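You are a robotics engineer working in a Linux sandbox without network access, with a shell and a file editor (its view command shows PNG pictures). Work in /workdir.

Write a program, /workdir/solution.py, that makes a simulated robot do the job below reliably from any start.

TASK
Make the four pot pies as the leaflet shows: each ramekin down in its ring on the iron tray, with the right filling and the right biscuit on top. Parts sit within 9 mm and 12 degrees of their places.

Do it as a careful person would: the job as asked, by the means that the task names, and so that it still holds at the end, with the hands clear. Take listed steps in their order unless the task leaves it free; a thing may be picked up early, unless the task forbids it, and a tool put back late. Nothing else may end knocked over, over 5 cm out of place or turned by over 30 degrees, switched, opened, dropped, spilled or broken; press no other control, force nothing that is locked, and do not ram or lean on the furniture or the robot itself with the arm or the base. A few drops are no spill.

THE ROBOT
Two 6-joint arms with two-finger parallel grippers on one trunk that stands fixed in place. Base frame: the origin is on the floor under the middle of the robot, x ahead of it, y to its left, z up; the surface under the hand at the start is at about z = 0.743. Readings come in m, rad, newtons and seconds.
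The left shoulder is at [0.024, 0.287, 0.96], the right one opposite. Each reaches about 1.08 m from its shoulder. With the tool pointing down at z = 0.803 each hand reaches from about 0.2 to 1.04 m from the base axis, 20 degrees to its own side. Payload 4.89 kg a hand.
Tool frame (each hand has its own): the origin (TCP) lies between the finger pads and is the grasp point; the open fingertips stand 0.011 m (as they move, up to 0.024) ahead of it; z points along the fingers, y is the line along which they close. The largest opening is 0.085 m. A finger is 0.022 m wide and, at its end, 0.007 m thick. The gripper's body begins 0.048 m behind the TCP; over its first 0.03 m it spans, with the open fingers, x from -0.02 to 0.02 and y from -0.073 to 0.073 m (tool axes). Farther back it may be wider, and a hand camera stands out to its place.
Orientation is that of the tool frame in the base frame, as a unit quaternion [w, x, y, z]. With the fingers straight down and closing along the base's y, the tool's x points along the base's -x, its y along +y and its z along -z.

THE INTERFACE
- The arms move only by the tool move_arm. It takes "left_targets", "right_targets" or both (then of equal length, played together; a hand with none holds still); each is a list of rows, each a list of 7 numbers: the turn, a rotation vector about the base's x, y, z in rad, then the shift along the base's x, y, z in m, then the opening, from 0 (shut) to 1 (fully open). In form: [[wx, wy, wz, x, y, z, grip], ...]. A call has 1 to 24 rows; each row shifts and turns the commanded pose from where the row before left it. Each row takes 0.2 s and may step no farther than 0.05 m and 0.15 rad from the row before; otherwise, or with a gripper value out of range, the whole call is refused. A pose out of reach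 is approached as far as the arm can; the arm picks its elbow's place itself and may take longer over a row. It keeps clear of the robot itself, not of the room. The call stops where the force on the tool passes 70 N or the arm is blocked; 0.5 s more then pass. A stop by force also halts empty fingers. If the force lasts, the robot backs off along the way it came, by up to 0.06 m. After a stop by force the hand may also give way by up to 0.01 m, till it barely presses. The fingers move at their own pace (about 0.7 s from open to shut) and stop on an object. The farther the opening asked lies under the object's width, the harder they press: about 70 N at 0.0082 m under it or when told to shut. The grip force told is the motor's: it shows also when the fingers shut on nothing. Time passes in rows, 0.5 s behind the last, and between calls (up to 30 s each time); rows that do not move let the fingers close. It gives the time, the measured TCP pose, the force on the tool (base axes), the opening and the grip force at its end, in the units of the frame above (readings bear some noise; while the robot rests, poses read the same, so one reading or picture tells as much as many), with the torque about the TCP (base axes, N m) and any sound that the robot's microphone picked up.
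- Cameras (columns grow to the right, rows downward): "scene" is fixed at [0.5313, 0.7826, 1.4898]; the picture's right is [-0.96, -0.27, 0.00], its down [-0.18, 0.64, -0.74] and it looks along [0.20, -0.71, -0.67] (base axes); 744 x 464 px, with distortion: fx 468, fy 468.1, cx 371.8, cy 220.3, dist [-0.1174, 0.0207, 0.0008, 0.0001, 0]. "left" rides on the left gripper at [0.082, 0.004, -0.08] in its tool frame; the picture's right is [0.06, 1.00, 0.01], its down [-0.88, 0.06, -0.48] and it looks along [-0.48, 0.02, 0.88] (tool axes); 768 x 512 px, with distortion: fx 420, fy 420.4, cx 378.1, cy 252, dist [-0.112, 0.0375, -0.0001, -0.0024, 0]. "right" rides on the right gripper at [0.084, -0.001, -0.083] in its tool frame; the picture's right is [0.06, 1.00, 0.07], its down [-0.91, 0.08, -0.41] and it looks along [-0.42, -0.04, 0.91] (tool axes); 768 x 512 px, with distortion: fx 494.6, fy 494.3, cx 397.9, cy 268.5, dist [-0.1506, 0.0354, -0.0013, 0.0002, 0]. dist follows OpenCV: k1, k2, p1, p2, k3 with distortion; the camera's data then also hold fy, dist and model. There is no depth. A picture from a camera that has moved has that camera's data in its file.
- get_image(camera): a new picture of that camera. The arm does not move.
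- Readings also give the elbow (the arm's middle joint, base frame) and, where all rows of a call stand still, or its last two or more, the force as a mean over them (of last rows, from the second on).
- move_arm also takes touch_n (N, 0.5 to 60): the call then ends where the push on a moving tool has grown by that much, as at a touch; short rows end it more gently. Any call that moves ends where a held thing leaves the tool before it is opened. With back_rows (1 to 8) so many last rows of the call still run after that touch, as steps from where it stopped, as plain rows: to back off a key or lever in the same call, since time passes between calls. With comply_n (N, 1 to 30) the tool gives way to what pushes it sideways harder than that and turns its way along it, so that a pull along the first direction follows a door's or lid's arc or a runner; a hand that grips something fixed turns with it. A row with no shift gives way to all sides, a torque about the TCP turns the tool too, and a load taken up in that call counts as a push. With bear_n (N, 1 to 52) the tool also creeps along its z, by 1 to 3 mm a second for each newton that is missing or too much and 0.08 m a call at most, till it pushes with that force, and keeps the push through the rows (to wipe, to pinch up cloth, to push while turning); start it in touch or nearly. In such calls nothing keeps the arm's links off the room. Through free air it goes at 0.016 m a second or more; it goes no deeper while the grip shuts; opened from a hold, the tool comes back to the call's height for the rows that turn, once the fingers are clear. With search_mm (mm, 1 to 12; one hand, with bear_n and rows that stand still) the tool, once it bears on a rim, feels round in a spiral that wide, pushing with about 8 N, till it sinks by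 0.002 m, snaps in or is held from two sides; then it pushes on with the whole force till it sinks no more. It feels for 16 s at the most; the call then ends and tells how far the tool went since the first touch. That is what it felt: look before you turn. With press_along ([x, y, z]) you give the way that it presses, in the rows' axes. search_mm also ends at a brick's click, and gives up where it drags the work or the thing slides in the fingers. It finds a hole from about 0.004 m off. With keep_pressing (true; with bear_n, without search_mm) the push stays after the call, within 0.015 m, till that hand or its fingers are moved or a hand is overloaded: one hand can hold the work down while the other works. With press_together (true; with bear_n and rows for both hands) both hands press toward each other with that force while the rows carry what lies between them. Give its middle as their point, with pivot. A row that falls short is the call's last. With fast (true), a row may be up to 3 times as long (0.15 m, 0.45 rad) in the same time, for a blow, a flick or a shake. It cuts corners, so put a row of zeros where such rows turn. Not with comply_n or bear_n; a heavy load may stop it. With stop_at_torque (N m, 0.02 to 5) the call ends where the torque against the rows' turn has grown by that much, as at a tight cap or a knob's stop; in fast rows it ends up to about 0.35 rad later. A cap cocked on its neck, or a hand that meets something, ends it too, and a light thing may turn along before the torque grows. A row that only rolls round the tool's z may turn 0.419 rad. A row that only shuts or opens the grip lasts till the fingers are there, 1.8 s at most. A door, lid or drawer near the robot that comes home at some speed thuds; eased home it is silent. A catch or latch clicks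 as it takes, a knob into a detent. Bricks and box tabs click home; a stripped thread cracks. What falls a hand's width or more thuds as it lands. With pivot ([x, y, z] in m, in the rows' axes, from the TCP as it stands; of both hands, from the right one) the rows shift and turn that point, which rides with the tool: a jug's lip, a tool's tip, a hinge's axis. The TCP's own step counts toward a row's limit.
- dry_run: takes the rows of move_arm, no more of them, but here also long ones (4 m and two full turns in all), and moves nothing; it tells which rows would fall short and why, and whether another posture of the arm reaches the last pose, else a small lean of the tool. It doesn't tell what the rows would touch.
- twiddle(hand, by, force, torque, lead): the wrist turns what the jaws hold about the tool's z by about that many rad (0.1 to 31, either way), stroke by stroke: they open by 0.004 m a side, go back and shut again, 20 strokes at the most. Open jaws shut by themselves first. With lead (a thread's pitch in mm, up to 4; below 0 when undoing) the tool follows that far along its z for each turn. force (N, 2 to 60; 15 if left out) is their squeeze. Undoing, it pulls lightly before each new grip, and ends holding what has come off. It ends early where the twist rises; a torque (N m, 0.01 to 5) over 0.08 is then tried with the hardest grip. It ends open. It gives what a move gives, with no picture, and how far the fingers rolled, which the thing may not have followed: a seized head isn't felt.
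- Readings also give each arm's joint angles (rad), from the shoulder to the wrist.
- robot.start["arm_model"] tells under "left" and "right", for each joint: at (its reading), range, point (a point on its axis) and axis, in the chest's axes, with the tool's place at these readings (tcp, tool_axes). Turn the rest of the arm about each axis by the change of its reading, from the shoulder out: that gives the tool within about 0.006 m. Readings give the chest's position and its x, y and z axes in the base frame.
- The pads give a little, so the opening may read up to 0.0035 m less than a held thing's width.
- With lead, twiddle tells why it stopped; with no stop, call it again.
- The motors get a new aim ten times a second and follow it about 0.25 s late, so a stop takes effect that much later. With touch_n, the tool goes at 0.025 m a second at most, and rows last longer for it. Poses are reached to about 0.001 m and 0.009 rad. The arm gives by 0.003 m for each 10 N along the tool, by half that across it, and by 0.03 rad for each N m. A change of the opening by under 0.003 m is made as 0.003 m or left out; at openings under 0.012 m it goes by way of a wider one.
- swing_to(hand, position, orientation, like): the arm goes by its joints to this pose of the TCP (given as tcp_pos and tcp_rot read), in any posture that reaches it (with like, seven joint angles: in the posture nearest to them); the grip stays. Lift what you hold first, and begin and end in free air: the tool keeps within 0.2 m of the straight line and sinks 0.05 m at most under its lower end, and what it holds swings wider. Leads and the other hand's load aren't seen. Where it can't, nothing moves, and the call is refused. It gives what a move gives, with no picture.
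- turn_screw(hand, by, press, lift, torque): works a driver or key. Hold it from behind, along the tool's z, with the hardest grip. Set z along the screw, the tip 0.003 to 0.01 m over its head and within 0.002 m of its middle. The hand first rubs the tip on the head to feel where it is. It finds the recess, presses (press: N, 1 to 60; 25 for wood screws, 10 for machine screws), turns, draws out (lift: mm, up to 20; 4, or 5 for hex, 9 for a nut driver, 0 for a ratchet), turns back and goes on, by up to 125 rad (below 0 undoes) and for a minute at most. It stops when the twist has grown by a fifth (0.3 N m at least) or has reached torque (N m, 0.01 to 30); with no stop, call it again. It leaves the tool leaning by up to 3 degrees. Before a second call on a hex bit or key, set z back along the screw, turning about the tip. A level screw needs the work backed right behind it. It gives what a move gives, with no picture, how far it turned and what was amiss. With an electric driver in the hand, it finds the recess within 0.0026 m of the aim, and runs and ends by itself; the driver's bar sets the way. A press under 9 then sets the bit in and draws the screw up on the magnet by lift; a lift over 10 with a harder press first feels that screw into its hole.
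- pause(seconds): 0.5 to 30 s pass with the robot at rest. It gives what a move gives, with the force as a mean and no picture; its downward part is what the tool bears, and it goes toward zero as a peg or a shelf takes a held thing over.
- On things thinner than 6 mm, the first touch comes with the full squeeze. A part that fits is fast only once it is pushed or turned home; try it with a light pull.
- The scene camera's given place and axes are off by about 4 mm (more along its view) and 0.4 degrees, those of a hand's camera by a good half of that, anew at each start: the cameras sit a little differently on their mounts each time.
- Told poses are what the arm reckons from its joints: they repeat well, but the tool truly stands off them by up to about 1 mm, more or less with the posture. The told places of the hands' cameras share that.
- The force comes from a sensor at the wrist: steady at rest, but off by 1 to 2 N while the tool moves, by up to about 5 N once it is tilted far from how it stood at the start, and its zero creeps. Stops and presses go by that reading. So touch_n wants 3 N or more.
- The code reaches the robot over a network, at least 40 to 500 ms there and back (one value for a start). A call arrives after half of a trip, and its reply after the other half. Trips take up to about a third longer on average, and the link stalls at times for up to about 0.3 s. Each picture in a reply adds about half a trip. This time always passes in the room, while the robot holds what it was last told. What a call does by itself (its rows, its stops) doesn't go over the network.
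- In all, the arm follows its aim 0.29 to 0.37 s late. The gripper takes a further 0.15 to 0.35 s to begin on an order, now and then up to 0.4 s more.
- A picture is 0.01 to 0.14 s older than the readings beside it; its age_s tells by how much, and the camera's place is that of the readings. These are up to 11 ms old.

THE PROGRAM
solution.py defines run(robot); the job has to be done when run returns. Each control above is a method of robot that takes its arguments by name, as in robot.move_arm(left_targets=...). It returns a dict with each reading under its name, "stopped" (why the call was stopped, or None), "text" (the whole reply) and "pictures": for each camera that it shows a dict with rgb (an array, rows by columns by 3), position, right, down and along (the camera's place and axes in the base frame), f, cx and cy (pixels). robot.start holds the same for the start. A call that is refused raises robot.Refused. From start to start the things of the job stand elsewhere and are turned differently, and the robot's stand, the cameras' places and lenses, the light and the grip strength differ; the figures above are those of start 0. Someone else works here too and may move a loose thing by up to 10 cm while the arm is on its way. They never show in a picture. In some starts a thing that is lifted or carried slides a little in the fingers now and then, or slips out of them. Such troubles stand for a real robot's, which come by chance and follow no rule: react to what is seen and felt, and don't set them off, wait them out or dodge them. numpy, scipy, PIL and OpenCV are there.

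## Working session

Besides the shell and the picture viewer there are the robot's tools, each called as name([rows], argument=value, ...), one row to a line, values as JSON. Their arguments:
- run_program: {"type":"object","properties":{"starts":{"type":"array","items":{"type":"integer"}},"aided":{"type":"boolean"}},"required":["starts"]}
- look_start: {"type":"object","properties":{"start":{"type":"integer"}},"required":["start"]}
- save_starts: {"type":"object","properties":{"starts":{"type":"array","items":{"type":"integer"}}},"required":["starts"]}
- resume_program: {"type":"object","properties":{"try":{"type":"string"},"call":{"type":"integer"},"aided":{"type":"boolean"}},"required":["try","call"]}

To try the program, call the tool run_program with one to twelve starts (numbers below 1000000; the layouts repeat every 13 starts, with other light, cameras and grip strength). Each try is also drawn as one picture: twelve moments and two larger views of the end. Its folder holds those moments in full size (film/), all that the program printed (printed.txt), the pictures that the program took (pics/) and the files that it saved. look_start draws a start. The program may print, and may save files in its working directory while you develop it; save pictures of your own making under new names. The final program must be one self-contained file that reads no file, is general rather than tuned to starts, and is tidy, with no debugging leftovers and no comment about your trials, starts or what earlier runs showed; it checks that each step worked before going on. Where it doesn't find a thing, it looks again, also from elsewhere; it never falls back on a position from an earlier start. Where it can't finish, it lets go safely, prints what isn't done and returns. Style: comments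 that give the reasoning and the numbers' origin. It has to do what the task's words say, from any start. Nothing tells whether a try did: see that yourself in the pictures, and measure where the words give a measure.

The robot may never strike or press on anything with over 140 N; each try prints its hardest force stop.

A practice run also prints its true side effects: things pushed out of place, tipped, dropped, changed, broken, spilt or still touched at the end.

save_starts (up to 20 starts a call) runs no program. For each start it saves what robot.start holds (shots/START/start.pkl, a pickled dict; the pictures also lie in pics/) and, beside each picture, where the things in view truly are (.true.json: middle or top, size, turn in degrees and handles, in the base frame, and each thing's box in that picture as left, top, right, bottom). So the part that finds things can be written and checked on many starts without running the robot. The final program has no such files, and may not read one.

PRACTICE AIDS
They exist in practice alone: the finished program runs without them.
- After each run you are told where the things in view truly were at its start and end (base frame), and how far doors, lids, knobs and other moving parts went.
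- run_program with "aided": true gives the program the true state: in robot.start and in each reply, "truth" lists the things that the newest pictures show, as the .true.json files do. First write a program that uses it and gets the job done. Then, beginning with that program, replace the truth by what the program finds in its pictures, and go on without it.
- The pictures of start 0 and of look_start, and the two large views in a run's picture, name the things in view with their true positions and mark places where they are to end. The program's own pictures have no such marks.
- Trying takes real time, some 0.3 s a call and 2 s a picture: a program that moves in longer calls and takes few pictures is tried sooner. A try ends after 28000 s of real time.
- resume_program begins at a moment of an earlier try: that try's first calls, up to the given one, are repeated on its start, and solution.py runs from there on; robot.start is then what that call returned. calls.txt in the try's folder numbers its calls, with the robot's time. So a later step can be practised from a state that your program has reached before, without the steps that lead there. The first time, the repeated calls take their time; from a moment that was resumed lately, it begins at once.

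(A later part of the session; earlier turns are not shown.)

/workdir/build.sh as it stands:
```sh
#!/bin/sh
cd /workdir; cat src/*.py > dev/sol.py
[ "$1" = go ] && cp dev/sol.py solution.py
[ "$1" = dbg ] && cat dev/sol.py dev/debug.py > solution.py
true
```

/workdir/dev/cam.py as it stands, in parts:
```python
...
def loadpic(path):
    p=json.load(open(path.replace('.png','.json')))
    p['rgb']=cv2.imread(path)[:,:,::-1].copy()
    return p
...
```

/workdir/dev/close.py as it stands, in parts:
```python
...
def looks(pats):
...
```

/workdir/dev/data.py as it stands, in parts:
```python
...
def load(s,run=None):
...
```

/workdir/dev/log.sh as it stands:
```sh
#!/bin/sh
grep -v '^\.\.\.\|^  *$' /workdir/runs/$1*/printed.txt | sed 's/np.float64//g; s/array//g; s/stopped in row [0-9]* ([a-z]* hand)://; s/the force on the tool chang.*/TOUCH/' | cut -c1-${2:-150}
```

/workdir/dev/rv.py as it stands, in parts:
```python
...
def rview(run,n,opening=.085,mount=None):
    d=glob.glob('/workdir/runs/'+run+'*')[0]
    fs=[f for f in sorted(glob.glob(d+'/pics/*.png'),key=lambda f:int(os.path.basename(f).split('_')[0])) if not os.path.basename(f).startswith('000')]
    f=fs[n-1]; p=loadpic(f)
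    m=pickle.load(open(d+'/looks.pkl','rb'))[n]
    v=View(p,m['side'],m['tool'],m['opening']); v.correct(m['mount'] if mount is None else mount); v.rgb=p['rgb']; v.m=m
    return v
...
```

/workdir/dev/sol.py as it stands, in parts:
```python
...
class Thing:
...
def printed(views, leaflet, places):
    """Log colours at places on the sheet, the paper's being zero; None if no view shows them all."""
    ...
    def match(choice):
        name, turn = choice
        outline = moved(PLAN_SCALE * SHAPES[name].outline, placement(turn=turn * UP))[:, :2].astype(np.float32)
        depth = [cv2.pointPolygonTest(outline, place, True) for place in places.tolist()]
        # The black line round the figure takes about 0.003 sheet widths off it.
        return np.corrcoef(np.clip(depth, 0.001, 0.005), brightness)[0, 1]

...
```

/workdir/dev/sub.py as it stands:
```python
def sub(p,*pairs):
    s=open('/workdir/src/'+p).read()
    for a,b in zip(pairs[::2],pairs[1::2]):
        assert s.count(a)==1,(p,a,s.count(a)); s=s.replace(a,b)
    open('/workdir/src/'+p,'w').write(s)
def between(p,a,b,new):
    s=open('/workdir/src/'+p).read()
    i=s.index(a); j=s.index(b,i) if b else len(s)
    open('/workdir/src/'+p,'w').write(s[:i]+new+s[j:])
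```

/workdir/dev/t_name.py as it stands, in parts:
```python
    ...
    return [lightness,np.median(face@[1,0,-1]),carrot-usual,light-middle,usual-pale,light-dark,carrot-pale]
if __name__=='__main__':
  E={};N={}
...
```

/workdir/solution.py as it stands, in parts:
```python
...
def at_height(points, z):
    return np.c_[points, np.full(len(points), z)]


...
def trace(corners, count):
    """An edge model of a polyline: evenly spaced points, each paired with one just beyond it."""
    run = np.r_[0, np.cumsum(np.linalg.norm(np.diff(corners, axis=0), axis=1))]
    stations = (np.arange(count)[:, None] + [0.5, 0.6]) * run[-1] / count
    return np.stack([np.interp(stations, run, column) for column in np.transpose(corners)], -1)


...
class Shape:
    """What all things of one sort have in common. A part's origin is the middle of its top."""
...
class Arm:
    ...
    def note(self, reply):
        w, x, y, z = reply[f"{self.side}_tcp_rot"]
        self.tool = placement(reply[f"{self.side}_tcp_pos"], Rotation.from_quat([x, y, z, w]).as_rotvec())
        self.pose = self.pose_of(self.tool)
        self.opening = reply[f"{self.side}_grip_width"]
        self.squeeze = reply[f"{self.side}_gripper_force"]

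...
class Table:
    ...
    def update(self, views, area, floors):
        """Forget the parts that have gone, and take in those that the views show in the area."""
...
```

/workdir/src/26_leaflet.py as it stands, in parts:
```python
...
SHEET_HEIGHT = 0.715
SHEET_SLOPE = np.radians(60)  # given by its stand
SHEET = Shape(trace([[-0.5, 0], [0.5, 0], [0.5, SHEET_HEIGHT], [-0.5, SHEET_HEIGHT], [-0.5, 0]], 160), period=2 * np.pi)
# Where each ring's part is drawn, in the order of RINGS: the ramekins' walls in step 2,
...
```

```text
    self.survey("the leaflet" if table.tray else "the tray")
    ~~~~~~~~~~~^^^^^^^^^^^^^^^^^^^^^^^^^^^^^^^^^^^^^^^^^^^^^
  File "solution.py", line 1536, in g
    r = f(*a, **k); after(r, *a, **k); return r
  File "solution.py", line 1344, in survey
    self.table.renew(tray.facing(self.table.tray.yaw if self.table.tray else -np.pi / 2), views)
    ~~~~~~~~~~~~~~~~^^^^^^^^^^^^^^^^^^^^^^^^^^^^^^^^^^^^^^^^^^^^^^^^^^^^^^^^^^^^^^^^^^^^^^^^^^^^
  File "solution.py", line 1139, in renew
    self.leaflet = find_leaflet(views, points[score > SURE], self.z)
                   ~~~~~~~~~~~~^^^^^^^^^^^^^^^^^^^^^^^^^^^^^^^^^^^^^
  File "solution.py", line 747, in find_leaflet
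    return best_seen([leaflet.fitted(near, 0.012, lean=0.02, growth=0.05)]) if near else None
                      ~~~~~~~~~~~~~~^^^^^^^^^^^^^^^^^^^^^^^^^^^^^^^^^^^^^
  File "solution.py", line 453, in fitted
    shown = [self.edges_shown(view) for view in views]
             ~~~~~~~~~~~~~~~~^^^^^^
  File "solution.py", line 407, in edges_shown
    sight = moved(view.position, np.linalg.inv(self.frame)) - points
            ~~~~~~~~~~~~~~~~~~~~~~~~~~~~~~~~~~~~~~~~~~~~~~~~^~~~~~~~
ValueError: operands could not be broadcast together with shapes (3,) (160,2)

start 42: the program crashed; ended at 97 s after 59 calls; force stops 0; side effects: none; picture: runs/018_start42/film.png
truly, at the start (base frame, m): iron pie tray middle [0.828, 0.102, 0.748], turned -82.0 degrees; white ramekin middle [0.673, 0.303, 0.757], turned -3.0 degrees; white ramekin middle [0.874, 0.334, 0.757], turned 15.0 degrees; red ramekin middle [0.883, 0.468, 0.757], turned 177.0 degrees; blue ramekin middle [0.656, 0.438, 0.757], turned 142.0 degrees; vegetable filling middle [0.73, -0.132, 0.757], turned -19.0 degrees; vegetable filling middle [0.808, -0.243, 0.757], turned 172.0 degrees; gravy filling middle [1.019, -0.2, 0.75], turned 50.0 degrees; gravy filling middle [0.93, -0.147, 0.757], turned -142.0 degrees; round biscuit middle [0.836, -0.131, 0.753], turned -143.0 degrees; round biscuit middle [0.83, -0.319, 0.753], turned 33.0 degrees; heart biscuit middle [0.734, -0.199, 0.753], turned 4.0 degrees; star biscuit middle [0.852, -0.427, 0.746], turned -85.0 degrees; pastry board middle [0.813, -0.232, 0.74], turned -101.0 degrees; square onion jar middle [0.656, -0.047, 0.789], turned -110.0 degrees
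truly, at the end (base frame, m): iron pie tray middle [0.828, 0.102, 0.748], turned -82.0 degrees; white ramekin middle [0.673, 0.303, 0.757], turned -3.0 degrees; white ramekin middle [0.874, 0.334, 0.757], turned 15.0 degrees; red ramekin middle [0.883, 0.468, 0.757], turned 177.0 degrees; blue ramekin middle [0.656, 0.438, 0.757], turned 142.0 degrees; vegetable filling middle [0.73, -0.132, 0.757], turned -19.0 degrees; vegetable filling middle [0.808, -0.243, 0.757], turned 172.0 degrees; gravy filling middle [1.019, -0.2, 0.75], turned 50.0 degrees; gravy filling middle [0.93, -0.147, 0.757], turned -142.0 degrees; round biscuit middle [0.836, -0.131, 0.753], turned -143.0 degrees; round biscuit middle [0.83, -0.319, 0.753], turned 33.0 degrees; heart biscuit middle [0.734, -0.199, 0.753], turned 4.0 degrees; star biscuit middle [0.852, -0.427, 0.746], turned -85.0 degrees; square onion jar middle [0.656, -0.047, 0.789], turned -110.0 degrees
                                                                                                                                                                                                                                                                                                                                                                                                                                                                                                                                                                                                                                                                                                                                                                                                                               
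Traceback (most recent call last):
  File "solution.py", line 1584, in run
    try: _run(robot)
         ~~~~^^^^^^^
  File "solution.py", line 1519, in run
    cook.make_pies()
    ~~~~~~~~~~~~~~^^
  File "solution.py", line 1495, in make_pies
    self.survey("the leaflet" if table.tray else "the tray")
    ~~~~~~~~~~~^^^^^^^^^^^^^^^^^^^^^^^^^^^^^^^^^^^^^^^^^^^^^
  File "solution.py", line 1536, in g
    r = f(*a, **k); after(r, *a, **k); return r
  File "solution.py", line 1344, in survey
    self.table.renew(tray.facing(self.table.tray.yaw if self.table.tray else -np.pi / 2), views)
    ~~~~~~~~~~~~~~~~^^^^^^^^^^^^^^^^^^^^^^^^^^^^^^^^^^^^^^^^^^^^^^^^^^^^^^^^^^^^^^^^^^^^^^^^^^^^
  File "solution.py", line 1139, in renew
    self.leaflet = find_leaflet(views, points[score > SURE], self.z)
                   ~~~~~~~~~~~~^^^^^^^^^^^^^^^^^^^^^^^^^^^^^^^^^^^^^
  File "solution.py", line 747, in find_leaflet
    return best_seen([leaflet.fitted(near, 0.012, lean=0.02, growth=0.05)]) if near else None
                      ~~~~~~~~~~~~~~^^^^^^^^^^^^^^^^^^^^^^^^^^^^^^^^^^^^^
  File "solution.py", line 453, in fitted
    shown = [self.edges_shown(view) for view in views]
             ~~~~~~~~~~~~~~~~^^^^^^
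  File "solution.py", line 407, in edges_shown
    sight = moved(view.position, np.linalg.inv(self.frame)) - points
            ~~~~~~~~~~~~~~~~~~~~~~~~~~~~~~~~~~~~~~~~~~~~~~~~^~~~~~~~
ValueError: operands could not be broadcast together with shapes (3,) (160,2)

start 43: the program crashed; ended at 93 s after 59 calls; force stops 0; side effects: none; picture: runs/018_start43/film.png
truly, at the start (base frame, m): iron pie tray middle [0.722, 0.093, 0.754], turned 93.0 degrees; white ramekin middle [0.641, 0.327, 0.763], turned -66.0 degrees; white ramekin middle [0.777, 0.322, 0.763], turned -160.0 degrees; red ramekin middle [0.942, 0.446, 0.763], turned -101.0 degrees; blue ramekin middle [0.779, 0.501, 0.763], turned 30.0 degrees; gravy filling middle [0.786, -0.174, 0.764], turned 14.0 degrees; gravy filling middle [0.946, -0.281, 0.764], turned 101.0 degrees; vegetable filling middle [0.82, -0.329, 0.764], turned -66.0 degrees; vegetable filling middle [0.683, -0.2, 0.764], turned -84.0 degrees; round biscuit middle [0.8, -0.263, 0.759], turned 60.0 degrees; round biscuit middle [0.863, -0.147, 0.759], turned 29.0 degrees; heart biscuit middle [0.702, -0.286, 0.759], turned -116.0 degrees; star biscuit middle [0.741, -0.458, 0.752], turned -7.0 degrees; pastry board middle [0.814, -0.248, 0.746], turned -77.0 degrees
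truly, at the end (base frame, m): iron pie tray middle [0.722, 0.093, 0.754], turned 93.0 degrees; white ramekin middle [0.641, 0.327, 0.763], turned -66.0 degrees; white ramekin middle [0.777, 0.322, 0.763], turned -160.0 degrees; red ramekin middle [0.942, 0.446, 0.763], turned -101.0 degrees; blue ramekin middle [0.779, 0.501, 0.763], turned 30.0 degrees; gravy filling middle [0.786, -0.174, 0.764], turned 14.0 degrees; gravy filling middle [0.946, -0.281, 0.764], turned 101.0 degrees; vegetable filling middle [0.82, -0.329, 0.764], turned -66.0 degrees; vegetable filling middle [0.683, -0.2, 0.764], turned -84.0 degrees; round biscuit middle [0.8, -0.263, 0.759], turned 60.0 degrees; round biscuit middle [0.863, -0.147, 0.759], turned 29.0 degrees; heart biscuit middle [0.702, -0.286, 0.759], turned -116.0 degrees; star biscuit middle [0.741, -0.458, 0.752], turned -7.0 degrees; pot pie leaflet middle [1.032, 0.143, 0.869], turned -89.0 degrees
                                                                                                                                                                                                                                                                                                                                                                                                                                                                                                                                                                                                                                                                                                                                                                                                                               
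Traceback (most recent call last):
  File "solution.py", line 1584, in run
    try: _run(robot)
         ~~~~^^^^^^^
  File "solution.py", line 1519, in run
    cook.make_pies()
    ~~~~~~~~~~~~~~^^
  File "solution.py", line 1495, in make_pies
    self.survey("the leaflet" if table.tray else "the tray")
    ~~~~~~~~~~~^^^^^^^^^^^^^^^^^^^^^^^^^^^^^^^^^^^^^^^^^^^^^
  File "solution.py", line 1536, in g
    r = f(*a, **k); after(r, *a, **k); return r
  File "solution.py", line 1344, in survey
    self.table.renew(tray.facing(self.table.tray.yaw if self.table.tray else -np.pi / 2), views)
    ~~~~~~~~~~~~~~~~^^^^^^^^^^^^^^^^^^^^^^^^^^^^^^^^^^^^^^^^^^^^^^^^^^^^^^^^^^^^^^^^^^^^^^^^^^^^
  File "solution.py", line 1139, in renew
    self.leaflet = find_leaflet(views, points[score > SURE], self.z)
                   ~~~~~~~~~~~~^^^^^^^^^^^^^^^^^^^^^^^^^^^^^^^^^^^^^
  File "solution.py", line 747, in find_leaflet
    return best_seen([leaflet.fitted(near, 0.012, lean=0.02, growth=0.05)]) if near else None
                      ~~~~~~~~~~~~~~^^^^^^^^^^^^^^^^^^^^^^^^^^^^^^^^^^^^^
  File "solution.py", line 453, in fitted
    shown = [self.edges_shown(view) for view in views]
             ~~~~~~~~~~~~~~~~^^^^^^
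  File "solution.py", line 407, in edges_shown
    sight = moved(view.position, np.linalg.inv(self.frame)) - points
            ~~~~~~~~~~~~~~~~~~~~~~~~~~~~~~~~~~~~~~~~~~~~~~~~^~~~~~~~
ValueError: operands could not be broadcast together with shapes (3,) (160,2)

start 44: the program crashed; ended at 94 s after 59 calls; force stops 0; side effects: none; picture: runs/018_start44/film.png
truly, at the start (base frame, m): iron pie tray middle [0.768, 0.071, 0.744], turned -176.0 degrees; white ramekin middle [0.65, 0.286, 0.753], turned -41.0 degrees; white ramekin middle [0.761, 0.444, 0.753], turned -82.0 degrees; red ramekin middle [0.854, 0.291, 0.753], turned 94.0 degrees; blue ramekin middle [0.899, 0.505, 0.753], turned -90.0 degrees; gravy filling middle [0.751, -0.302, 0.754], turned -10.0 degrees; gravy filling middle [0.881, -0.315, 0.754], turned -68.0 degrees; vegetable filling middle [0.695, -0.215, 0.754], turned -155.0 degrees; vegetable filling middle [0.969, -0.282, 0.754], turned -76.0 degrees; round biscuit middle [0.791, -0.157, 0.75], turned -63.0 degrees; round biscuit middle [0.882, -0.158, 0.75], turned -44.0 degrees; heart biscuit middle [0.825, -0.222, 0.75], turned 28.0 degrees; star biscuit middle [0.672, -0.288, 0.742], turned -93.0 degrees; pastry board middle [0.836, -0.247, 0.737], turned -67.0 degrees; soup can middle [1.067, -0.429, 0.807], turned 154.0 degrees
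truly, at the end (base frame, m): iron pie tray middle [0.768, 0.071, 0.744], turned -176.0 degrees; white ramekin middle [0.65, 0.286, 0.753], turned -41.0 degrees; white ramekin middle [0.761, 0.444, 0.753], turned -82.0 degrees; red ramekin middle [0.854, 0.291, 0.753], turned 94.0 degrees; blue ramekin middle [0.899, 0.505, 0.753], turned -90.0 degrees; gravy filling middle [0.751, -0.302, 0.754], turned -10.0 degrees; gravy filling middle [0.881, -0.315, 0.754], turned -68.0 degrees; vegetable filling middle [0.695, -0.215, 0.754], turned -155.0 degrees; vegetable filling middle [0.969, -0.282, 0.754], turned -76.0 degrees; round biscuit middle [0.791, -0.157, 0.75], turned -63.0 degrees; round biscuit middle [0.882, -0.158, 0.75], turned -44.0 degrees; heart biscuit middle [0.825, -0.222, 0.75], turned 28.0 degrees; star biscuit middle [0.672, -0.288, 0.742], turned -93.0 degrees; dish soap middle [0.754, 0.64, 0.846], turned -31.0 degrees
                                                                                                                                                                                                                                                                                                                                                                                                                                                                                                                                                                                                                                                                                                                                                                                                                               
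Traceback (most recent call last):
  File "solution.py", line 1584, in run
    try: _run(robot)
         ~~~~^^^^^^^
  File "solution.py", line 1519, in run
    cook.make_pies()
    ~~~~~~~~~~~~~~^^
  File "solution.py", line 1495, in make_pies
    self.survey("the leaflet" if table.tray else "the tray")
    ~~~~~~~~~~~^^^^^^^^^^^^^^^^^^^^^^^^^^^^^^^^^^^^^^^^^^^^^
  File "solution.py", line 1536, in g
    r = f(*a, **k); after(r, *a, **k); return r
  File "solution.py", line 1344, in survey
    self.table.renew(tray.facing(self.table.tray.yaw if self.table.tray else -np.pi / 2), views)
    ~~~~~~~~~~~~~~~~^^^^^^^^^^^^^^^^^^^^^^^^^^^^^^^^^^^^^^^^^^^^^^^^^^^^^^^^^^^^^^^^^^^^^^^^^^^^
  File "solution.py", line 1139, in renew
    self.leaflet = find_leaflet(views, points[score > SURE], self.z)
                   ~~~~~~~~~~~~^^^^^^^^^^^^^^^^^^^^^^^^^^^^^^^^^^^^^
  File "solution.py", line 747, in find_leaflet
    return best_seen([leaflet.fitted(near, 0.012, lean=0.02, growth=0.05)]) if near else None
                      ~~~~~~~~~~~~~~^^^^^^^^^^^^^^^^^^^^^^^^^^^^^^^^^^^^^
  File "solution.py", line 453, in fitted
    shown = [self.edges_shown(view) for view in views]
             ~~~~~~~~~~~~~~~~^^^^^^
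  File "solution.py", line 407, in edges_shown
    sight = moved(view.position, np.linalg.inv(self.frame)) - points
            ~~~~~~~~~~~~~~~~~~~~~~~~~~~~~~~~~~~~~~~~~~~~~~~~^~~~~~~~
ValueError: operands could not be broadcast together with shapes (3,) (160,2)

start 45: the program crashed; ended at 108 s after 59 calls; force stops 0; side effects: none; picture: runs/018_start45/film.png
truly, at the start (base frame, m): iron pie tray middle [0.73, 0.147, 0.76], turned -151.0 degrees; white ramekin middle [0.78, 0.554, 0.77], turned -71.0 degrees; white ramekin middle [0.667, 0.407, 0.77], turned -71.0 degrees; red ramekin middle [0.626, 0.522, 0.77], turned -2.0 degrees; blue ramekin middle [0.89, 0.417, 0.77], turned -42.0 degrees; gravy filling middle [0.877, -0.161, 0.771], turned -102.0 degrees; vegetable filling middle [0.791, -0.305, 0.771], turned -88.0 degrees; vegetable filling middle [0.78, -0.091, 0.771], turned 103.0 degrees; gravy filling middle [0.662, -0.129, 0.771], turned -15.0 degrees; round biscuit middle [0.789, -0.177, 0.766], turned 44.0 degrees; round biscuit middle [0.869, -0.074, 0.766], turned -159.0 degrees; heart biscuit middle [0.668, -0.208, 0.766], turned 149.0 degrees; star biscuit middle [0.713, -0.408, 0.758], turned 32.0 degrees; pastry board middle [0.794, -0.199, 0.752], turned -76.0 degrees; pot pie leaflet middle [1.083, 0.15, 0.88], turned -80.0 degrees
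truly, at the end (base frame, m): iron pie tray middle [0.73, 0.147, 0.76], turned -151.0 degrees; white ramekin middle [0.78, 0.554, 0.77], turned -71.0 degrees; white ramekin middle [0.667, 0.407, 0.77], turned -71.0 degrees; red ramekin middle [0.626, 0.522, 0.77], turned -2.0 degrees; blue ramekin middle [0.89, 0.417, 0.77], turned -42.0 degrees; gravy filling middle [0.877, -0.161, 0.771], turned -102.0 degrees; vegetable filling middle [0.791, -0.305, 0.771], turned -88.0 degrees; vegetable filling middle [0.78, -0.091, 0.771], turned 103.0 degrees; gravy filling middle [0.662, -0.129, 0.771], turned -15.0 degrees; round biscuit middle [0.789, -0.177, 0.766], turned 44.0 degrees; round biscuit middle [0.869, -0.074, 0.766], turned -159.0 degrees; heart biscuit middle [0.668, -0.208, 0.766], turned 149.0 degrees; star biscuit middle [0.713, -0.408, 0.758], turned 32.0 degrees; pot pie leaflet middle [1.083, 0.15, 0.88], turned -80.0 degrees; tumbler middle [1.041, -0.178, 0.794], turned -56.0 degrees; pastry board middle [0.794, -0.199, 0.752], turned -76.0 degrees
                                                                                                                                                                                                                                                                                                                                                                                                                                                                                                                                                                                                                                                                                                                                                                                                                               
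Traceback (most recent call last):
  File "solution.py", line 1584, in run
    try: _run(robot)
         ~~~~^^^^^^^
  File "solution.py", line 1519, in run
    cook.make_pies()
    ~~~~~~~~~~~~~~^^
  File "solution.py", line 1495, in make_pies
    self.survey("the leaflet" if table.tray else "the tray")
    ~~~~~~~~~~~^^^^^^^^^^^^^^^^^^^^^^^^^^^^^^^^^^^^^^^^^^^^^
  File "solution.py", line 1536, in g
    r = f(*a, **k); after(r, *a, **k); return r
  File "solution.py", line 1344, in survey
    self.table.renew(tray.facing(self.table.tray.yaw if self.table.tray else -np.pi / 2), views)
    ~~~~~~~~~~~~~~~~^^^^^^^^^^^^^^^^^^^^^^^^^^^^^^^^^^^^^^^^^^^^^^^^^^^^^^^^^^^^^^^^^^^^^^^^^^^^
  File "solution.py", line 1139, in renew
    self.leaflet = find_leaflet(views, points[score > SURE], self.z)
                   ~~~~~~~~~~~~^^^^^^^^^^^^^^^^^^^^^^^^^^^^^^^^^^^^^
  File "solution.py", line 747, in find_leaflet
    return best_seen([leaflet.fitted(near, 0.012, lean=0.02, growth=0.05)]) if near else None
                      ~~~~~~~~~~~~~~^^^^^^^^^^^^^^^^^^^^^^^^^^^^^^^^^^^^^
  File "solution.py", line 453, in fitted
    shown = [self.edges_shown(view) for view in views]
             ~~~~~~~~~~~~~~~~^^^^^^
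  File "solution.py", line 407, in edges_shown
    sight = moved(view.position, np.linalg.inv(self.frame)) - points
            ~~~~~~~~~~~~~~~~~~~~~~~~~~~~~~~~~~~~~~~~~~~~~~~~^~~~~~~~
ValueError: operands could not be broadcast together with shapes (3,) (160,2)

start 46: the program crashed; ended at 107 s after 59 calls; force stops 0; side effects: none; picture: runs/018_start46/film.png
truly, at the start (base frame, m): iron pie tray middle [0.843, 0.068, 0.752], turned -83.0 degrees; white ramekin middle [0.724, 0.298, 0.763], turned 79.0 degrees; white ramekin middle [0.801, 0.458, 0.763], turned 168.0 degrees; red ramekin middle [0.678, 0.451, 0.763], turned 27.0 degrees; blue ramekin middle [0.868, 0.331, 0.763], turned 55.0 degrees; vegetable filling middle [0.864, -0.158, 0.762], turned 126.0 degrees; gravy filling middle [0.772, -0.17, 0.762], turned 145.0 degrees; gravy filling middle [0.809, -0.347, 0.762], turned -32.0 degrees; vegetable filling middle [0.714, -0.334, 0.762], turned -29.0 degrees; round biscuit middle [0.939, -0.306, 0.757], turned 77.0 degrees; round biscuit middle [0.73, -0.231, 0.757], turned -48.0 degrees; heart biscuit middle [0.945, -0.17, 0.757], turned -109.0 degrees; star biscuit middle [0.838, -0.265, 0.757], turned -140.0 degrees; pastry board middle [0.85, -0.253, 0.743], turned -102.0 degrees; hot sauce bottle middle [1.094, -0.432, 0.835], turned -31.0 degrees
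truly, at the end (base frame, m): iron pie tray middle [0.843, 0.068, 0.752], turned -83.0 degrees; white ramekin middle [0.724, 0.298, 0.763], turned 79.0 degrees; white ramekin middle [0.801, 0.458, 0.763], turned 168.0 degrees; red ramekin middle [0.678, 0.451, 0.763], turned 27.0 degrees; blue ramekin middle [0.868, 0.331, 0.763], turned 55.0 degrees; vegetable filling middle [0.864, -0.158, 0.762], turned 126.0 degrees; gravy filling middle [0.772, -0.17, 0.762], turned 145.0 degrees; gravy filling middle [0.809, -0.347, 0.762], turned -32.0 degrees; vegetable filling middle [0.714, -0.334, 0.762], turned -29.0 degrees; round biscuit middle [0.939, -0.306, 0.757], turned 77.0 degrees; round biscuit middle [0.73, -0.231, 0.757], turned -48.0 degrees; heart biscuit middle [0.945, -0.17, 0.757], turned -109.0 degrees; star biscuit middle [0.838, -0.265, 0.757], turned -140.0 degrees
                                                                                                                                                                                                                                                                                                                                                                                                                                                                                                                                                                                                                                                                                                                                                                                                                               
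Traceback (most recent call last):
  File "solution.py", line 1584, in run
    try: _run(robot)
         ~~~~^^^^^^^
  File "solution.py", line 1519, in run
    cook.make_pies()
    ~~~~~~~~~~~~~~^^
  File "solution.py", line 1495, in make_pies
    self.survey("the leaflet" if table.tray else "the tray")
    ~~~~~~~~~~~^^^^^^^^^^^^^^^^^^^^^^^^^^^^^^^^^^^^^^^^^^^^^
  File "solution.py", line 1536, in g
    r = f(*a, **k); after(r, *a, **k); return r
  File "solution.py", line 1344, in survey
    self.table.renew(tray.facing(self.table.tray.yaw if self.table.tray else -np.pi / 2), views)
    ~~~~~~~~~~~~~~~~^^^^^^^^^^^^^^^^^^^^^^^^^^^^^^^^^^^^^^^^^^^^^^^^^^^^^^^^^^^^^^^^^^^^^^^^^^^^
  File "solution.py", line 1139, in renew
    self.leaflet = find_leaflet(views, points[score > SURE], self.z)
                   ~~~~~~~~~~~~^^^^^^^^^^^^^^^^^^^^^^^^^^^^^^^^^^^^^
  File "solution.py", line 747, in find_leaflet
    return best_seen([leaflet.fitted(near, 0.012, lean=0.02, growth=0.05)]) if near else None
                      ~~~~~~~~~~~~~~^^^^^^^^^^^^^^^^^^^^^^^^^^^^^^^^^^^^^
  File "solution.py", line 453, in fitted
    shown = [self.edges_shown(view) for view in views]
             ~~~~~~~~~~~~~~~~^^^^^^
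  File "solution.py", line 407, in edges_shown
    sight = moved(view.position, np.linalg.inv(self.frame)) - points
            ~~~~~~~~~~~~~~~~~~~~~~~~~~~~~~~~~~~~~~~~~~~~~~~~^~~~~~~~
ValueError: operands could not be broadcast together with shapes (3,) (160,2)

start 47: the program crashed; ended at 99 s after 59 calls; force stops 0; side effects: none; picture: runs/018_start47/film.png
truly, at the start (base frame, m): iron pie tray middle [0.813, 0.013, 0.744], turned -165.0 degrees; white ramekin middle [0.681, 0.255, 0.753], turned -80.0 degrees; white ramekin middle [0.828, 0.362, 0.753], turned 142.0 degrees; red ramekin middle [0.671, 0.388, 0.753], turned 26.0 degrees; blue ramekin middle [0.833, 0.216, 0.753], turned -34.0 degrees; vegetable filling middle [0.681, -0.209, 0.754], turned -86.0 degrees; vegetable filling middle [0.796, -0.173, 0.754], turned -145.0 degrees; gravy filling middle [0.809, -0.298, 0.754], turned 14.0 degrees; gravy filling middle [0.93, -0.283, 0.754], turned -78.0 degrees; round biscuit middle [0.774, -0.364, 0.75], turned -30.0 degrees; round biscuit middle [0.874, -0.172, 0.75], turned 66.0 degrees; heart biscuit middle [0.712, -0.294, 0.75], turned 149.0 degrees; star biscuit middle [0.822, -0.474, 0.742], turned 169.0 degrees
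truly, at the end (base frame, m): iron pie tray middle [0.813, 0.013, 0.744], turned -165.0 degrees; white ramekin middle [0.681, 0.255, 0.753], turned -80.0 degrees; white ramekin middle [0.828, 0.362, 0.753], turned 142.0 degrees; red ramekin middle [0.671, 0.388, 0.753], turned 26.0 degrees; blue ramekin middle [0.833, 0.216, 0.753], turned -34.0 degrees; vegetable filling middle [0.681, -0.209, 0.754], turned -86.0 degrees; vegetable filling middle [0.796, -0.173, 0.754], turned -145.0 degrees; gravy filling middle [0.809, -0.298, 0.754], turned 14.0 degrees; gravy filling middle [0.93, -0.283, 0.754], turned -78.0 degrees; round biscuit middle [0.774, -0.364, 0.75], turned -30.0 degrees; round biscuit middle [0.874, -0.172, 0.75], turned 66.0 degrees; heart biscuit middle [0.712, -0.294, 0.75], turned 149.0 degrees; star biscuit middle [0.822, -0.474, 0.742], turned 169.0 degrees; pot pie leaflet middle [1.142, -0.034, 0.871], turned -74.0 degrees
                                                                                                                                                                                                                                                                                                                                                                                                                                                                                                                                                                                                                                                                                                                                                                                                                               
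Traceback (most recent call last):
  File "solution.py", line 1584, in run
    try: _run(robot)
         ~~~~^^^^^^^
  File "solution.py", line 1519, in run
    cook.make_pies()
    ~~~~~~~~~~~~~~^^
  File "solution.py", line 1495, in make_pies
    self.survey("the leaflet" if table.tray else "the tray")
    ~~~~~~~~~~~^^^^^^^^^^^^^^^^^^^^^^^^^^^^^^^^^^^^^^^^^^^^^
  File "solution.py", line 1536, in g
    r = f(*a, **k); after(r, *a, **k); return r
  File "solution.py", line 1344, in survey
    self.table.renew(tray.facing(self.table.tray.yaw if self.table.tray else -np.pi / 2), views)
    ~~~~~~~~~~~~~~~~^^^^^^^^^^^^^^^^^^^^^^^^^^^^^^^^^^^^^^^^^^^^^^^^^^^^^^^^^^^^^^^^^^^^^^^^^^^^
  File "solution.py", line 1139, in renew
    self.leaflet = find_leaflet(views, points[score > SURE], self.z)
                   ~~~~~~~~~~~~^^^^^^^^^^^^^^^^^^^^^^^^^^^^^^^^^^^^^
  File "solution.py", line 747, in find_leaflet
    return best_seen([leaflet.fitted(near, 0.012, lean=0.02, growth=0.05)]) if near else None
                      ~~~~~~~~~~~~~~^^^^^^^^^^^^^^^^^^^^^^^^^^^^^^^^^^^^^
  File "solution.py", line 453, in fitted
    shown = [self.edges_shown(view) for view in views]
             ~~~~~~~~~~~~~~~~^^^^^^
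  File "solution.py", line 407, in edges_shown
    sight = moved(view.position, np.linalg.inv(self.frame)) - points
            ~~~~~~~~~~~~~~~~~~~~~~~~~~~~~~~~~~~~~~~~~~~~~~~~^~~~~~~~
ValueError: operands could not be broadcast together with shapes (3,) (160,2)

start 51: the program crashed; ended at 113 s after 59 calls; force stops 0; side effects: none; picture: runs/018_start51/film.png
truly, at the start (base frame, m): iron pie tray middle [0.842, -0.13, 0.75], turned 179.0 degrees; white ramekin middle [0.687, 0.374, 0.761], turned 50.0 degrees; white ramekin middle [0.973, 0.193, 0.761], turned -63.0 degrees; red ramekin middle [0.872, -0.445, 0.769], turned 48.0 degrees; blue ramekin middle [0.677, 0.112, 0.761], turned -9.0 degrees; vegetable filling middle [0.684, -0.51, 0.761], turned -91.0 degrees; vegetable filling middle [0.675, -0.422, 0.761], turned 127.0 degrees; gravy filling middle [0.821, 0.231, 0.753], turned 56.0 degrees; gravy filling middle [0.78, -0.503, 0.761], turned 148.0 degrees; round biscuit middle [0.757, -0.415, 0.756], turned 17.0 degrees; round biscuit middle [0.678, -0.347, 0.756], turned -75.0 degrees; heart biscuit middle [0.879, -0.295, 0.756], turned 25.0 degrees; star biscuit middle [0.749, -0.297, 0.756], turned 25.0 degrees
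truly, at the end (base frame, m): iron pie tray middle [0.842, -0.13, 0.75], turned 179.0 degrees; white ramekin middle [0.687, 0.374, 0.761], turned 50.0 degrees; white ramekin middle [0.973, 0.193, 0.761], turned -63.0 degrees; red ramekin middle [0.872, -0.445, 0.769], turned 48.0 degrees; blue ramekin middle [0.677, 0.112, 0.761], turned -9.0 degrees; vegetable filling middle [0.684, -0.51, 0.761], turned -91.0 degrees; vegetable filling middle [0.675, -0.422, 0.761], turned 127.0 degrees; gravy filling middle [0.821, 0.231, 0.753], turned 56.0 degrees; gravy filling middle [0.78, -0.503, 0.761], turned 148.0 degrees; round biscuit middle [0.757, -0.415, 0.756], turned 17.0 degrees; round biscuit middle [0.678, -0.347, 0.756], turned -75.0 degrees; heart biscuit middle [0.879, -0.295, 0.756], turned 25.0 degrees; star biscuit middle [0.749, -0.297, 0.756], turned 25.0 degrees; pot pie leaflet middle [1.15, -0.087, 0.88], turned -90.0 degrees
                                                                                                                                                                                                                                                                                                                                                                                                                                                                                                                                                                                                                                                                                                                                                                                                                               
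Traceback (most recent call last):
  File "solution.py", line 1584, in run
    try: _run(robot)
         ~~~~^^^^^^^
  File "solution.py", line 1519, in run
    cook.make_pies()
    ~~~~~~~~~~~~~~^^
  File "solution.py", line 1495, in make_pies
    self.survey("the leaflet" if table.tray else "the tray")
    ~~~~~~~~~~~^^^^^^^^^^^^^^^^^^^^^^^^^^^^^^^^^^^^^^^^^^^^^
  File "solution.py", line 1536, in g
    r = f(*a, **k); after(r, *a, **k); return r
  File "solution.py", line 1344, in survey
    self.table.renew(tray.facing(self.table.tray.yaw if self.table.tray else -np.pi / 2), views)
    ~~~~~~~~~~~~~~~~^^^^^^^^^^^^^^^^^^^^^^^^^^^^^^^^^^^^^^^^^^^^^^^^^^^^^^^^^^^^^^^^^^^^^^^^^^^^
  File "solution.py", line 1139, in renew
    self.leaflet = find_leaflet(views, points[score > SURE], self.z)
                   ~~~~~~~~~~~~^^^^^^^^^^^^^^^^^^^^^^^^^^^^^^^^^^^^^
  File "solution.py", line 747, in find_leaflet
    return best_seen([leaflet.fitted(near, 0.012, lean=0.02, growth=0.05)]) if near else None
                      ~~~~~~~~~~~~~~^^^^^^^^^^^^^^^^^^^^^^^^^^^^^^^^^^^^^
  File "solution.py", line 453, in fitted
    shown = [self.edges_shown(view) for view in views]
             ~~~~~~~~~~~~~~~~^^^^^^
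  File "solution.py", line 407, in edges_shown
    sight = moved(view.position, np.linalg.inv(self.frame)) - points
            ~~~~~~~~~~~~~~~~~~~~~~~~~~~~~~~~~~~~~~~~~~~~~~~~^~~~~~~~
ValueError: operands could not be broadcast together with shapes (3,) (160,2)
```

```bash
cd /workdir/dev; cat rv.py | head -20; python - <<'E'
from sub import *
sub('26_leaflet.py','''SHEET = Shape(trace([[-0.5, 0], [0.5, 0], [0.5, SHEET_HEIGHT], [-0.5, SHEET_HEIGHT], [-0.5, 0]], 160), period=2 * np.pi)''',
'''SHEET_CORNERS = [(-0.5, 0), (0.5, 0), (0.5, SHEET_HEIGHT), (-0.5, SHEET_HEIGHT), (-0.5, 0)]
SHEET = Shape(trace(at_height(SHEET_CORNERS, 0), 160), period=2 * np.pi)''')
E
cat > replay.py <<'E'
"""smoke test: python replay.py RUN  -- runs ../solution.py against the recorded pictures of a run"""
import sys,glob,os,pickle,runpy,numpy as np
from scipy.spatial.transform import Rotation as Ro
from rv import loadpic
d=glob.glob('/workdir/runs/'+sys.argv[1]+'*')[0]
L=pickle.load(open(d+'/looks.pkl','rb')); L.pop('tall')
fs=[f for f in sorted(glob.glob(d+'/pics/*.png'),key=lambda f:int(os.path.basename(f).split('_')[0])) if not os.path.basename(f).startswith('000')]
class Robot:
    class Refused(Exception): pass
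    def __init__(s):
        s.T={k:np.array([[-1,0,0,.55],[0,1,0,.3*g],[0,0,-1,1.08],[0,0,0,1.]]) for k,g in (('left',1),('right',-1))}
        s.w=dict(left=.085,right=.085); s.f=dict(left=0,right=0); s.k=1; s.start=s.reply()
    def reply(s):
        r=dict(stopped=None,time_s=0,text='')
        for k,T in s.T.items():
            r.update({k+'_tcp_pos':T[:3,3].copy(),k+'_tcp_rot':np.roll(Ro.from_matrix(T[:3,:3]).as_quat(),1),k+'_grip_width':s.w[k],k+'_gripper_force':s.f[k],k+'_force':[0,0,0]})
        return r
    def near(s,k):
        c=[n for n in range(s.k,min(s.k+3,len(L)+1)) if L[n]['side']==k]
        e=lambda n:np.abs((L[n]['tool']-s.T[k])*[.1,.1,.1,1]).max()+.002*(n-s.k)
        return (min(c,key=e),e(min(c,key=e))) if c else (None,9)
    def move_arm(s,left_targets=None,right_targets=None,**o):
        k='left' if left_targets else 'right'; rows=np.array(left_targets or right_targets); T=s.T[k]
        assert len(rows)<=24 and np.linalg.norm(rows[:,:3],axis=1).max()<=.15 and np.linalg.norm(rows[:,3:6],axis=1).max()<=.05
        for r in rows: T[:3,:3]=Ro.from_rotvec(r[:3]).as_matrix()@T[:3,:3]; T[:3,3]+=r[3:6]
        w=rows[-1,6]*.085; m=L.get(s.k)
        if not rows[:,:6].any() and w<s.w[k] and m and m['load']: s.w[k],s.f[k]=m['opening'],max(3,m['squeeze'])
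        elif w>s.w[k]+.005 or not s.f[k]: s.w[k],s.f[k]=w,0
        n,e=s.near(k)
        if e<.01: s.T[k]=L[n]['tool'].copy()
        return s.reply()
    def get_image(s,camera):
        n,e=s.near(camera)
        if n is None or e>.03: sys.exit('replay left the record at picture %d (%.3f)'%(s.k,e))
        s.k=n+1; return dict(pictures={camera:loadpic(fs[n-1])})
os.chdir('/tmp'); runpy.run_path('/workdir/solution.py')['run'](Robot())
E
cd ..; ./build.sh dbg; cd dev; time python replay.py 017_start37 2>&1 | grep -v '^ *$' | tail -8 | cut -c1-160
```

```text
"""views of a run's pictures; the tool frame is rebuilt from the camera's place"""
from cam import *
import glob,os,sol,re
from sol import *
np.set_printoptions(precision=2,suppress=True,linewidth=200)
def camframe(p):
    f=np.eye(4); f[:3,:3]=np.array([p['right'],p['down'],p['along']]).T; f[:3,3]=p['position']; return f
def rview(run,n,opening=.085,mount=None):
    d=glob.glob('/workdir/runs/'+run+'*')[0]
    fs=[f for f in sorted(glob.glob(d+'/pics/*.png'),key=lambda f:int(os.path.basename(f).split('_')[0])) if not os.path.basename(f).startswith('000')]
    f=fs[n-1]; p=loadpic(f)
    m=pickle.load(open(d+'/looks.pkl','rb'))[n]
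    v=View(p,m['side'],m['tool'],m['opening']); v.correct(m['mount'] if mount is None else mount); v.rgb=p['rgb']; v.m=m
    return v
def thing(t): return Thing(SHAPES.get(t[0]) or (TRAY if t[1]>.8 else SHEET),t[1],t[2],t[0])
def draw(v,pts,col,im=None,k=2):
    im=cv2.resize(v.rgb,None,fx=k,fy=k,interpolation=cv2.INTER_CUBIC) if im is None else im
    for p in (v.project(pts)+.5)*k-.5: cv2.circle(im,tuple(np.round(p).astype(int)),1,col,-1)
    return im
recipe 30 [('wr', 0), ('wr', 0), ('rr', 0), ('br', 0), ('gf', 0), ('gf', 0), ('vf', 0), ('vf', 0), ('rb', 0), ('rb', 90), ('hb', 0), ('sb', 0)]
t 0 call 66 plan white ramekin [909.4 380.7 772.3] ('left', np.float64(0.03), array([ 0., -4.,  0.]), array([3.]))
   conf 31 [ 0.4 -0.7 -0. ] yaw 0.0 sl 0.4 sup 0.97 
   load pic 32 [0. 0. 0.] yaw 0.0 sl 0.3 sup 0.97 F 31.7 w 5.6
   conf 33 [ 0.5 -0.7 -0.4] yaw 0.0 sl 0.3 sup 0.97 
t 0 call 79 plan white ramekin [664.9 327.9 772.2] ('left', np.float64(0.02), array([-0., -4.,  0.]), array([3.]))
cpu 24.455320889
replay left the record at picture 35 (0.070)
real	0m22.544s
user	0m23.719s
sys	0m0.874s
```

run_program(starts=[39,43], aided=true)

```text
start 39: the program ran to its end; ended at 632 s after 294 calls; force stops 0; side effects: none; picture: runs/019_start39/film.png
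truly, at the start (base frame, m): iron pie tray middle [0.848, 0.003, 0.754], turned -68.0 degrees; white ramekin middle [0.724, 0.264, 0.764], turned -20.0 degrees; white ramekin middle [0.843, 0.44, 0.764], turned -124.0 degrees; red ramekin middle [0.644, 0.417, 0.764], turned -72.0 degrees; blue ramekin middle [0.928, 0.28, 0.764], turned -74.0 degrees; vegetable filling middle [0.759, -0.216, 0.765], turned 69.0 degrees; gravy filling middle [0.85, -0.381, 0.765], turned 179.0 degrees; gravy filling middle [0.956, -0.309, 0.765], turned -94.0 degrees; vegetable filling middle [0.848, -0.212, 0.765], turned -95.0 degrees; round biscuit middle [0.865, -0.284, 0.76], turned -43.0 degrees; round biscuit middle [0.741, -0.297, 0.76], turned 149.0 degrees; heart biscuit middle [0.932, -0.237, 0.76], turned -29.0 degrees; star biscuit middle [0.849, -0.501, 0.752], turned 67.0 degrees; pastry board middle [0.846, -0.304, 0.747], turned -98.0 degrees
truly, at the end (base frame, m): iron pie tray middle [0.848, 0.003, 0.754], turned -68.0 degrees; white ramekin middle [0.873, 0.071, 0.768], turned -29.0 degrees; white ramekin middle [0.914, -0.027, 0.768], turned -132.0 degrees; red ramekin middle [0.782, 0.032, 0.768], turned -66.0 degrees; blue ramekin middle [0.822, -0.065, 0.768], turned -66.0 degrees; vegetable filling middle [0.822, -0.066, 0.766], turned 76.0 degrees; gravy filling middle [0.782, 0.03, 0.766], turned -175.0 degrees; gravy filling middle [0.913, -0.027, 0.766], turned -70.0 degrees; vegetable filling middle [0.874, 0.072, 0.766], turned -42.0 degrees; round biscuit middle [0.873, 0.07, 0.789], turned -33.0 degrees; round biscuit middle [0.913, -0.028, 0.789], turned 141.0 degrees; heart biscuit middle [0.78, 0.03, 0.789], turned -68.0 degrees; star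 biscuit middle [0.819, -0.065, 0.789], turned 76.0 degrees

start 43: the program ran to its end; ended at 553 s after 286 calls; force stops 0; side effects: none; picture: runs/019_start43/film.png
truly, at the start (base frame, m): iron pie tray middle [0.722, 0.093, 0.754], turned 93.0 degrees; white ramekin middle [0.641, 0.327, 0.763], turned -66.0 degrees; white ramekin middle [0.777, 0.322, 0.763], turned -160.0 degrees; red ramekin middle [0.942, 0.446, 0.763], turned -101.0 degrees; blue ramekin middle [0.779, 0.501, 0.763], turned 30.0 degrees; gravy filling middle [0.786, -0.174, 0.764], turned 14.0 degrees; gravy filling middle [0.946, -0.281, 0.764], turned 101.0 degrees; vegetable filling middle [0.82, -0.329, 0.764], turned -66.0 degrees; vegetable filling middle [0.683, -0.2, 0.764], turned -84.0 degrees; round biscuit middle [0.8, -0.263, 0.759], turned 60.0 degrees; round biscuit middle [0.863, -0.147, 0.759], turned 29.0 degrees; heart biscuit middle [0.702, -0.286, 0.759], turned -116.0 degrees; star biscuit middle [0.741, -0.458, 0.752], turned -7.0 degrees; pastry board middle [0.814, -0.248, 0.746], turned -77.0 degrees
truly, at the end (base frame, m): iron pie tray middle [0.722, 0.093, 0.754], turned 93.0 degrees; white ramekin middle [0.774, 0.042, 0.768], turned -62.0 degrees; white ramekin middle [0.769, 0.147, 0.768], turned -158.0 degrees; red ramekin middle [0.67, 0.143, 0.768], turned -100.0 degrees; blue ramekin middle [0.676, 0.037, 0.768], turned 33.0 degrees; gravy filling middle [0.77, 0.147, 0.766], turned 18.0 degrees; gravy filling middle [0.773, 0.042, 0.766], turned 105.0 degrees; vegetable filling middle [0.674, 0.035, 0.766], turned -63.0 degrees; vegetable filling middle [0.668, 0.144, 0.766], turned -97.0 degrees; round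 biscuit middle [0.772, 0.041, 0.789], turned 62.0 degrees; round biscuit middle [0.768, 0.148, 0.789], turned 32.0 degrees; heart biscuit middle [0.667, 0.143, 0.789], turned -88.0 degrees; star biscuit middle [0.675, 0.04, 0.789], turned -14.0 degrees
```

```bash
cd /workdir/dev; cat > rep.py <<'E'
"""short report of runs: python rep.py 019"""
import sys,glob,re,pickle,numpy as np
FILL={0:'VGGV',7:'VGGV',2:'GVVG',6:'GVVG',3:'VVGG',8:'VVGG',9:'VVGG',12:'VVGG'}
def check(start,things,sc):
    """things: (name, centre, yaw, tilt)"""
    tray=[t for t in things if 'tray' in t[0]][0]; ty=tray[2]+180*round((-90-tray[2])/180); a=np.radians(ty)
    R=np.array([[np.cos(a),-np.sin(a)],[np.sin(a),np.cos(a)]]); worst={}
    for i,(x,y) in enumerate([(-1,1),(1,1),(-1,-1),(1,-1)]):
        for name,z in ((['white','white','red','blue'][i]+' ramekin',.0142),({'V':'vegetable','G':'gravy'}[FILL.get(start%13,'GGVV')[i]]+' filling',.0122),(['round','round','heart','star'][i]+' biscuit',.035)):
            p=np.r_[R@[x*.0523,y*.0496+{'h':-.0036,'s':.0027}.get(name[0],0)],z]*sc+tray[1]
            c=[t for t in things if t[0]==name]; t=min(c,key=lambda t:np.linalg.norm(t[1]-p))
            per={'h':360,'s':72}.get(name[0]); ang=max(t[3],abs((t[2]-ty+per/2)%per-per/2) if per else 0)
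            k=name.split()[1][0]; worst[k]=np.maximum(worst.get(k,0),[np.linalg.norm(t[1]-p)*1000,ang])
    ok=all(w[0]<9 and w[1]<12 for w in worst.values())
    return ('OK ' if ok else 'FAIL ')+' '.join('%s %.1fmm %.0fdeg'%(k,*w) for k,w in worst.items())
if __name__=='__main__':
  for d in sorted(x for p in sys.argv[1:] for x in glob.glob('/workdir/runs/'+p+'*')):
    txt=[l.rstrip().replace('np.float64','').replace('array','') for l in open(d+'/printed.txt') if l.strip() and not l.startswith('...')]
    L=pickle.load(open(d+'/looks.pkl','rb')); L.pop('tall'); things=[]
    for m in L.values():
        for t in m['truth'] or []:
            n=(t['name'],np.array(t['centre']),t['yaw'],t.get('tilt',0))
            things=[o for o in things if not(o[0]==n[0] and ('tray' in n[0] or np.linalg.norm(o[1][:2]-n[1][:2])<.03))]+[n]
    print('==',d.split('/')[-1],'L%d'%(int(d.split('start')[1])%13),things and check(int(d.split('start')[1]),things,m['tray'][1]))
    sup=[(float(l.split('sup ')[1].split()[0]),l.split('[')[0].strip()) for l in txt if ' sup ' in l]
    g=[[float(f) for f in re.findall(r'F([\d.]+)',l)] for l in txt if l.startswith('   grip')]
    cost=[float(l.split("', (")[1].split(')')[0]) for l in txt if ' plan ' in l and "', (" in l]
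    print('   minsup',sorted(sup)[:2],'F',' '.join('%.1f(%d)'%(max(x),len(x)) for x in g),'cost',max(cost,default=0))
    for l in txt:
        if re.match(r'Look|Not|Trace|survey [^t]|   SOUND',l) or 'None' in l or ('follow' in l and 'force on the tool chang' not in l): print('  ',l[:170])
E
python rep.py 019; ./log.sh 019_start39 | grep grip
```

```text
== 019_start39 L0 OK r 1.7mm 0deg f 2.9mm 0deg b 5.5mm 0deg
   grip 2.8/1.7/F1.2 3.5/2.2/F1.8 4.2/-2.1/F2.5 4.9/1.7/F6.1 idle 0.1
   grip 2.8/2.2/F1.1 3.5/2.7/F1.6 4.2/2.9/F1.9 4.9/3.4/F1.7 5.6/4.6/F4.3 idle 0.1
   grip 2.8/-2.1/F2.3 3.5/2.7/F2.3 4.2/2.9/F2.4 4.9/4.1/F3.6 idle 0.1
   grip 2.8/2.2/F1.8 3.5/2.7/F2.1 4.2/3.4/F2.5 4.9/3.9/F3.1 idle 0.1
   grip 0.3/-0.2/F0.5 0.6/-0.2/F2.3 idle 0
   grip 0.3/-0.0/F0.0 0.6/-0.0/F0.0 0.9/-0.0/F2.2 idle 0.1
   grip 0.3/-0.2/F0.6 0.6/-0.2/F0.5 0.9/-0.2/F2.6 idle 0
   grip 0.3/-0.2/F0.2 0.6/-0.2/F2.5 idle 0.1Traceback (most recent call last):
  File "/workdir/dev/rep.py", line 25, in <module>
    sup=[(float(l.split('sup ')[1].split()[0]),l.split('[')[0].strip()) for l in txt if ' sup ' in l]
          ~~~~~^^^^^^^^^^^^^^^^^^^^^^^^^^^^^^^
ValueError: could not convert string to float: "0.28',"
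```

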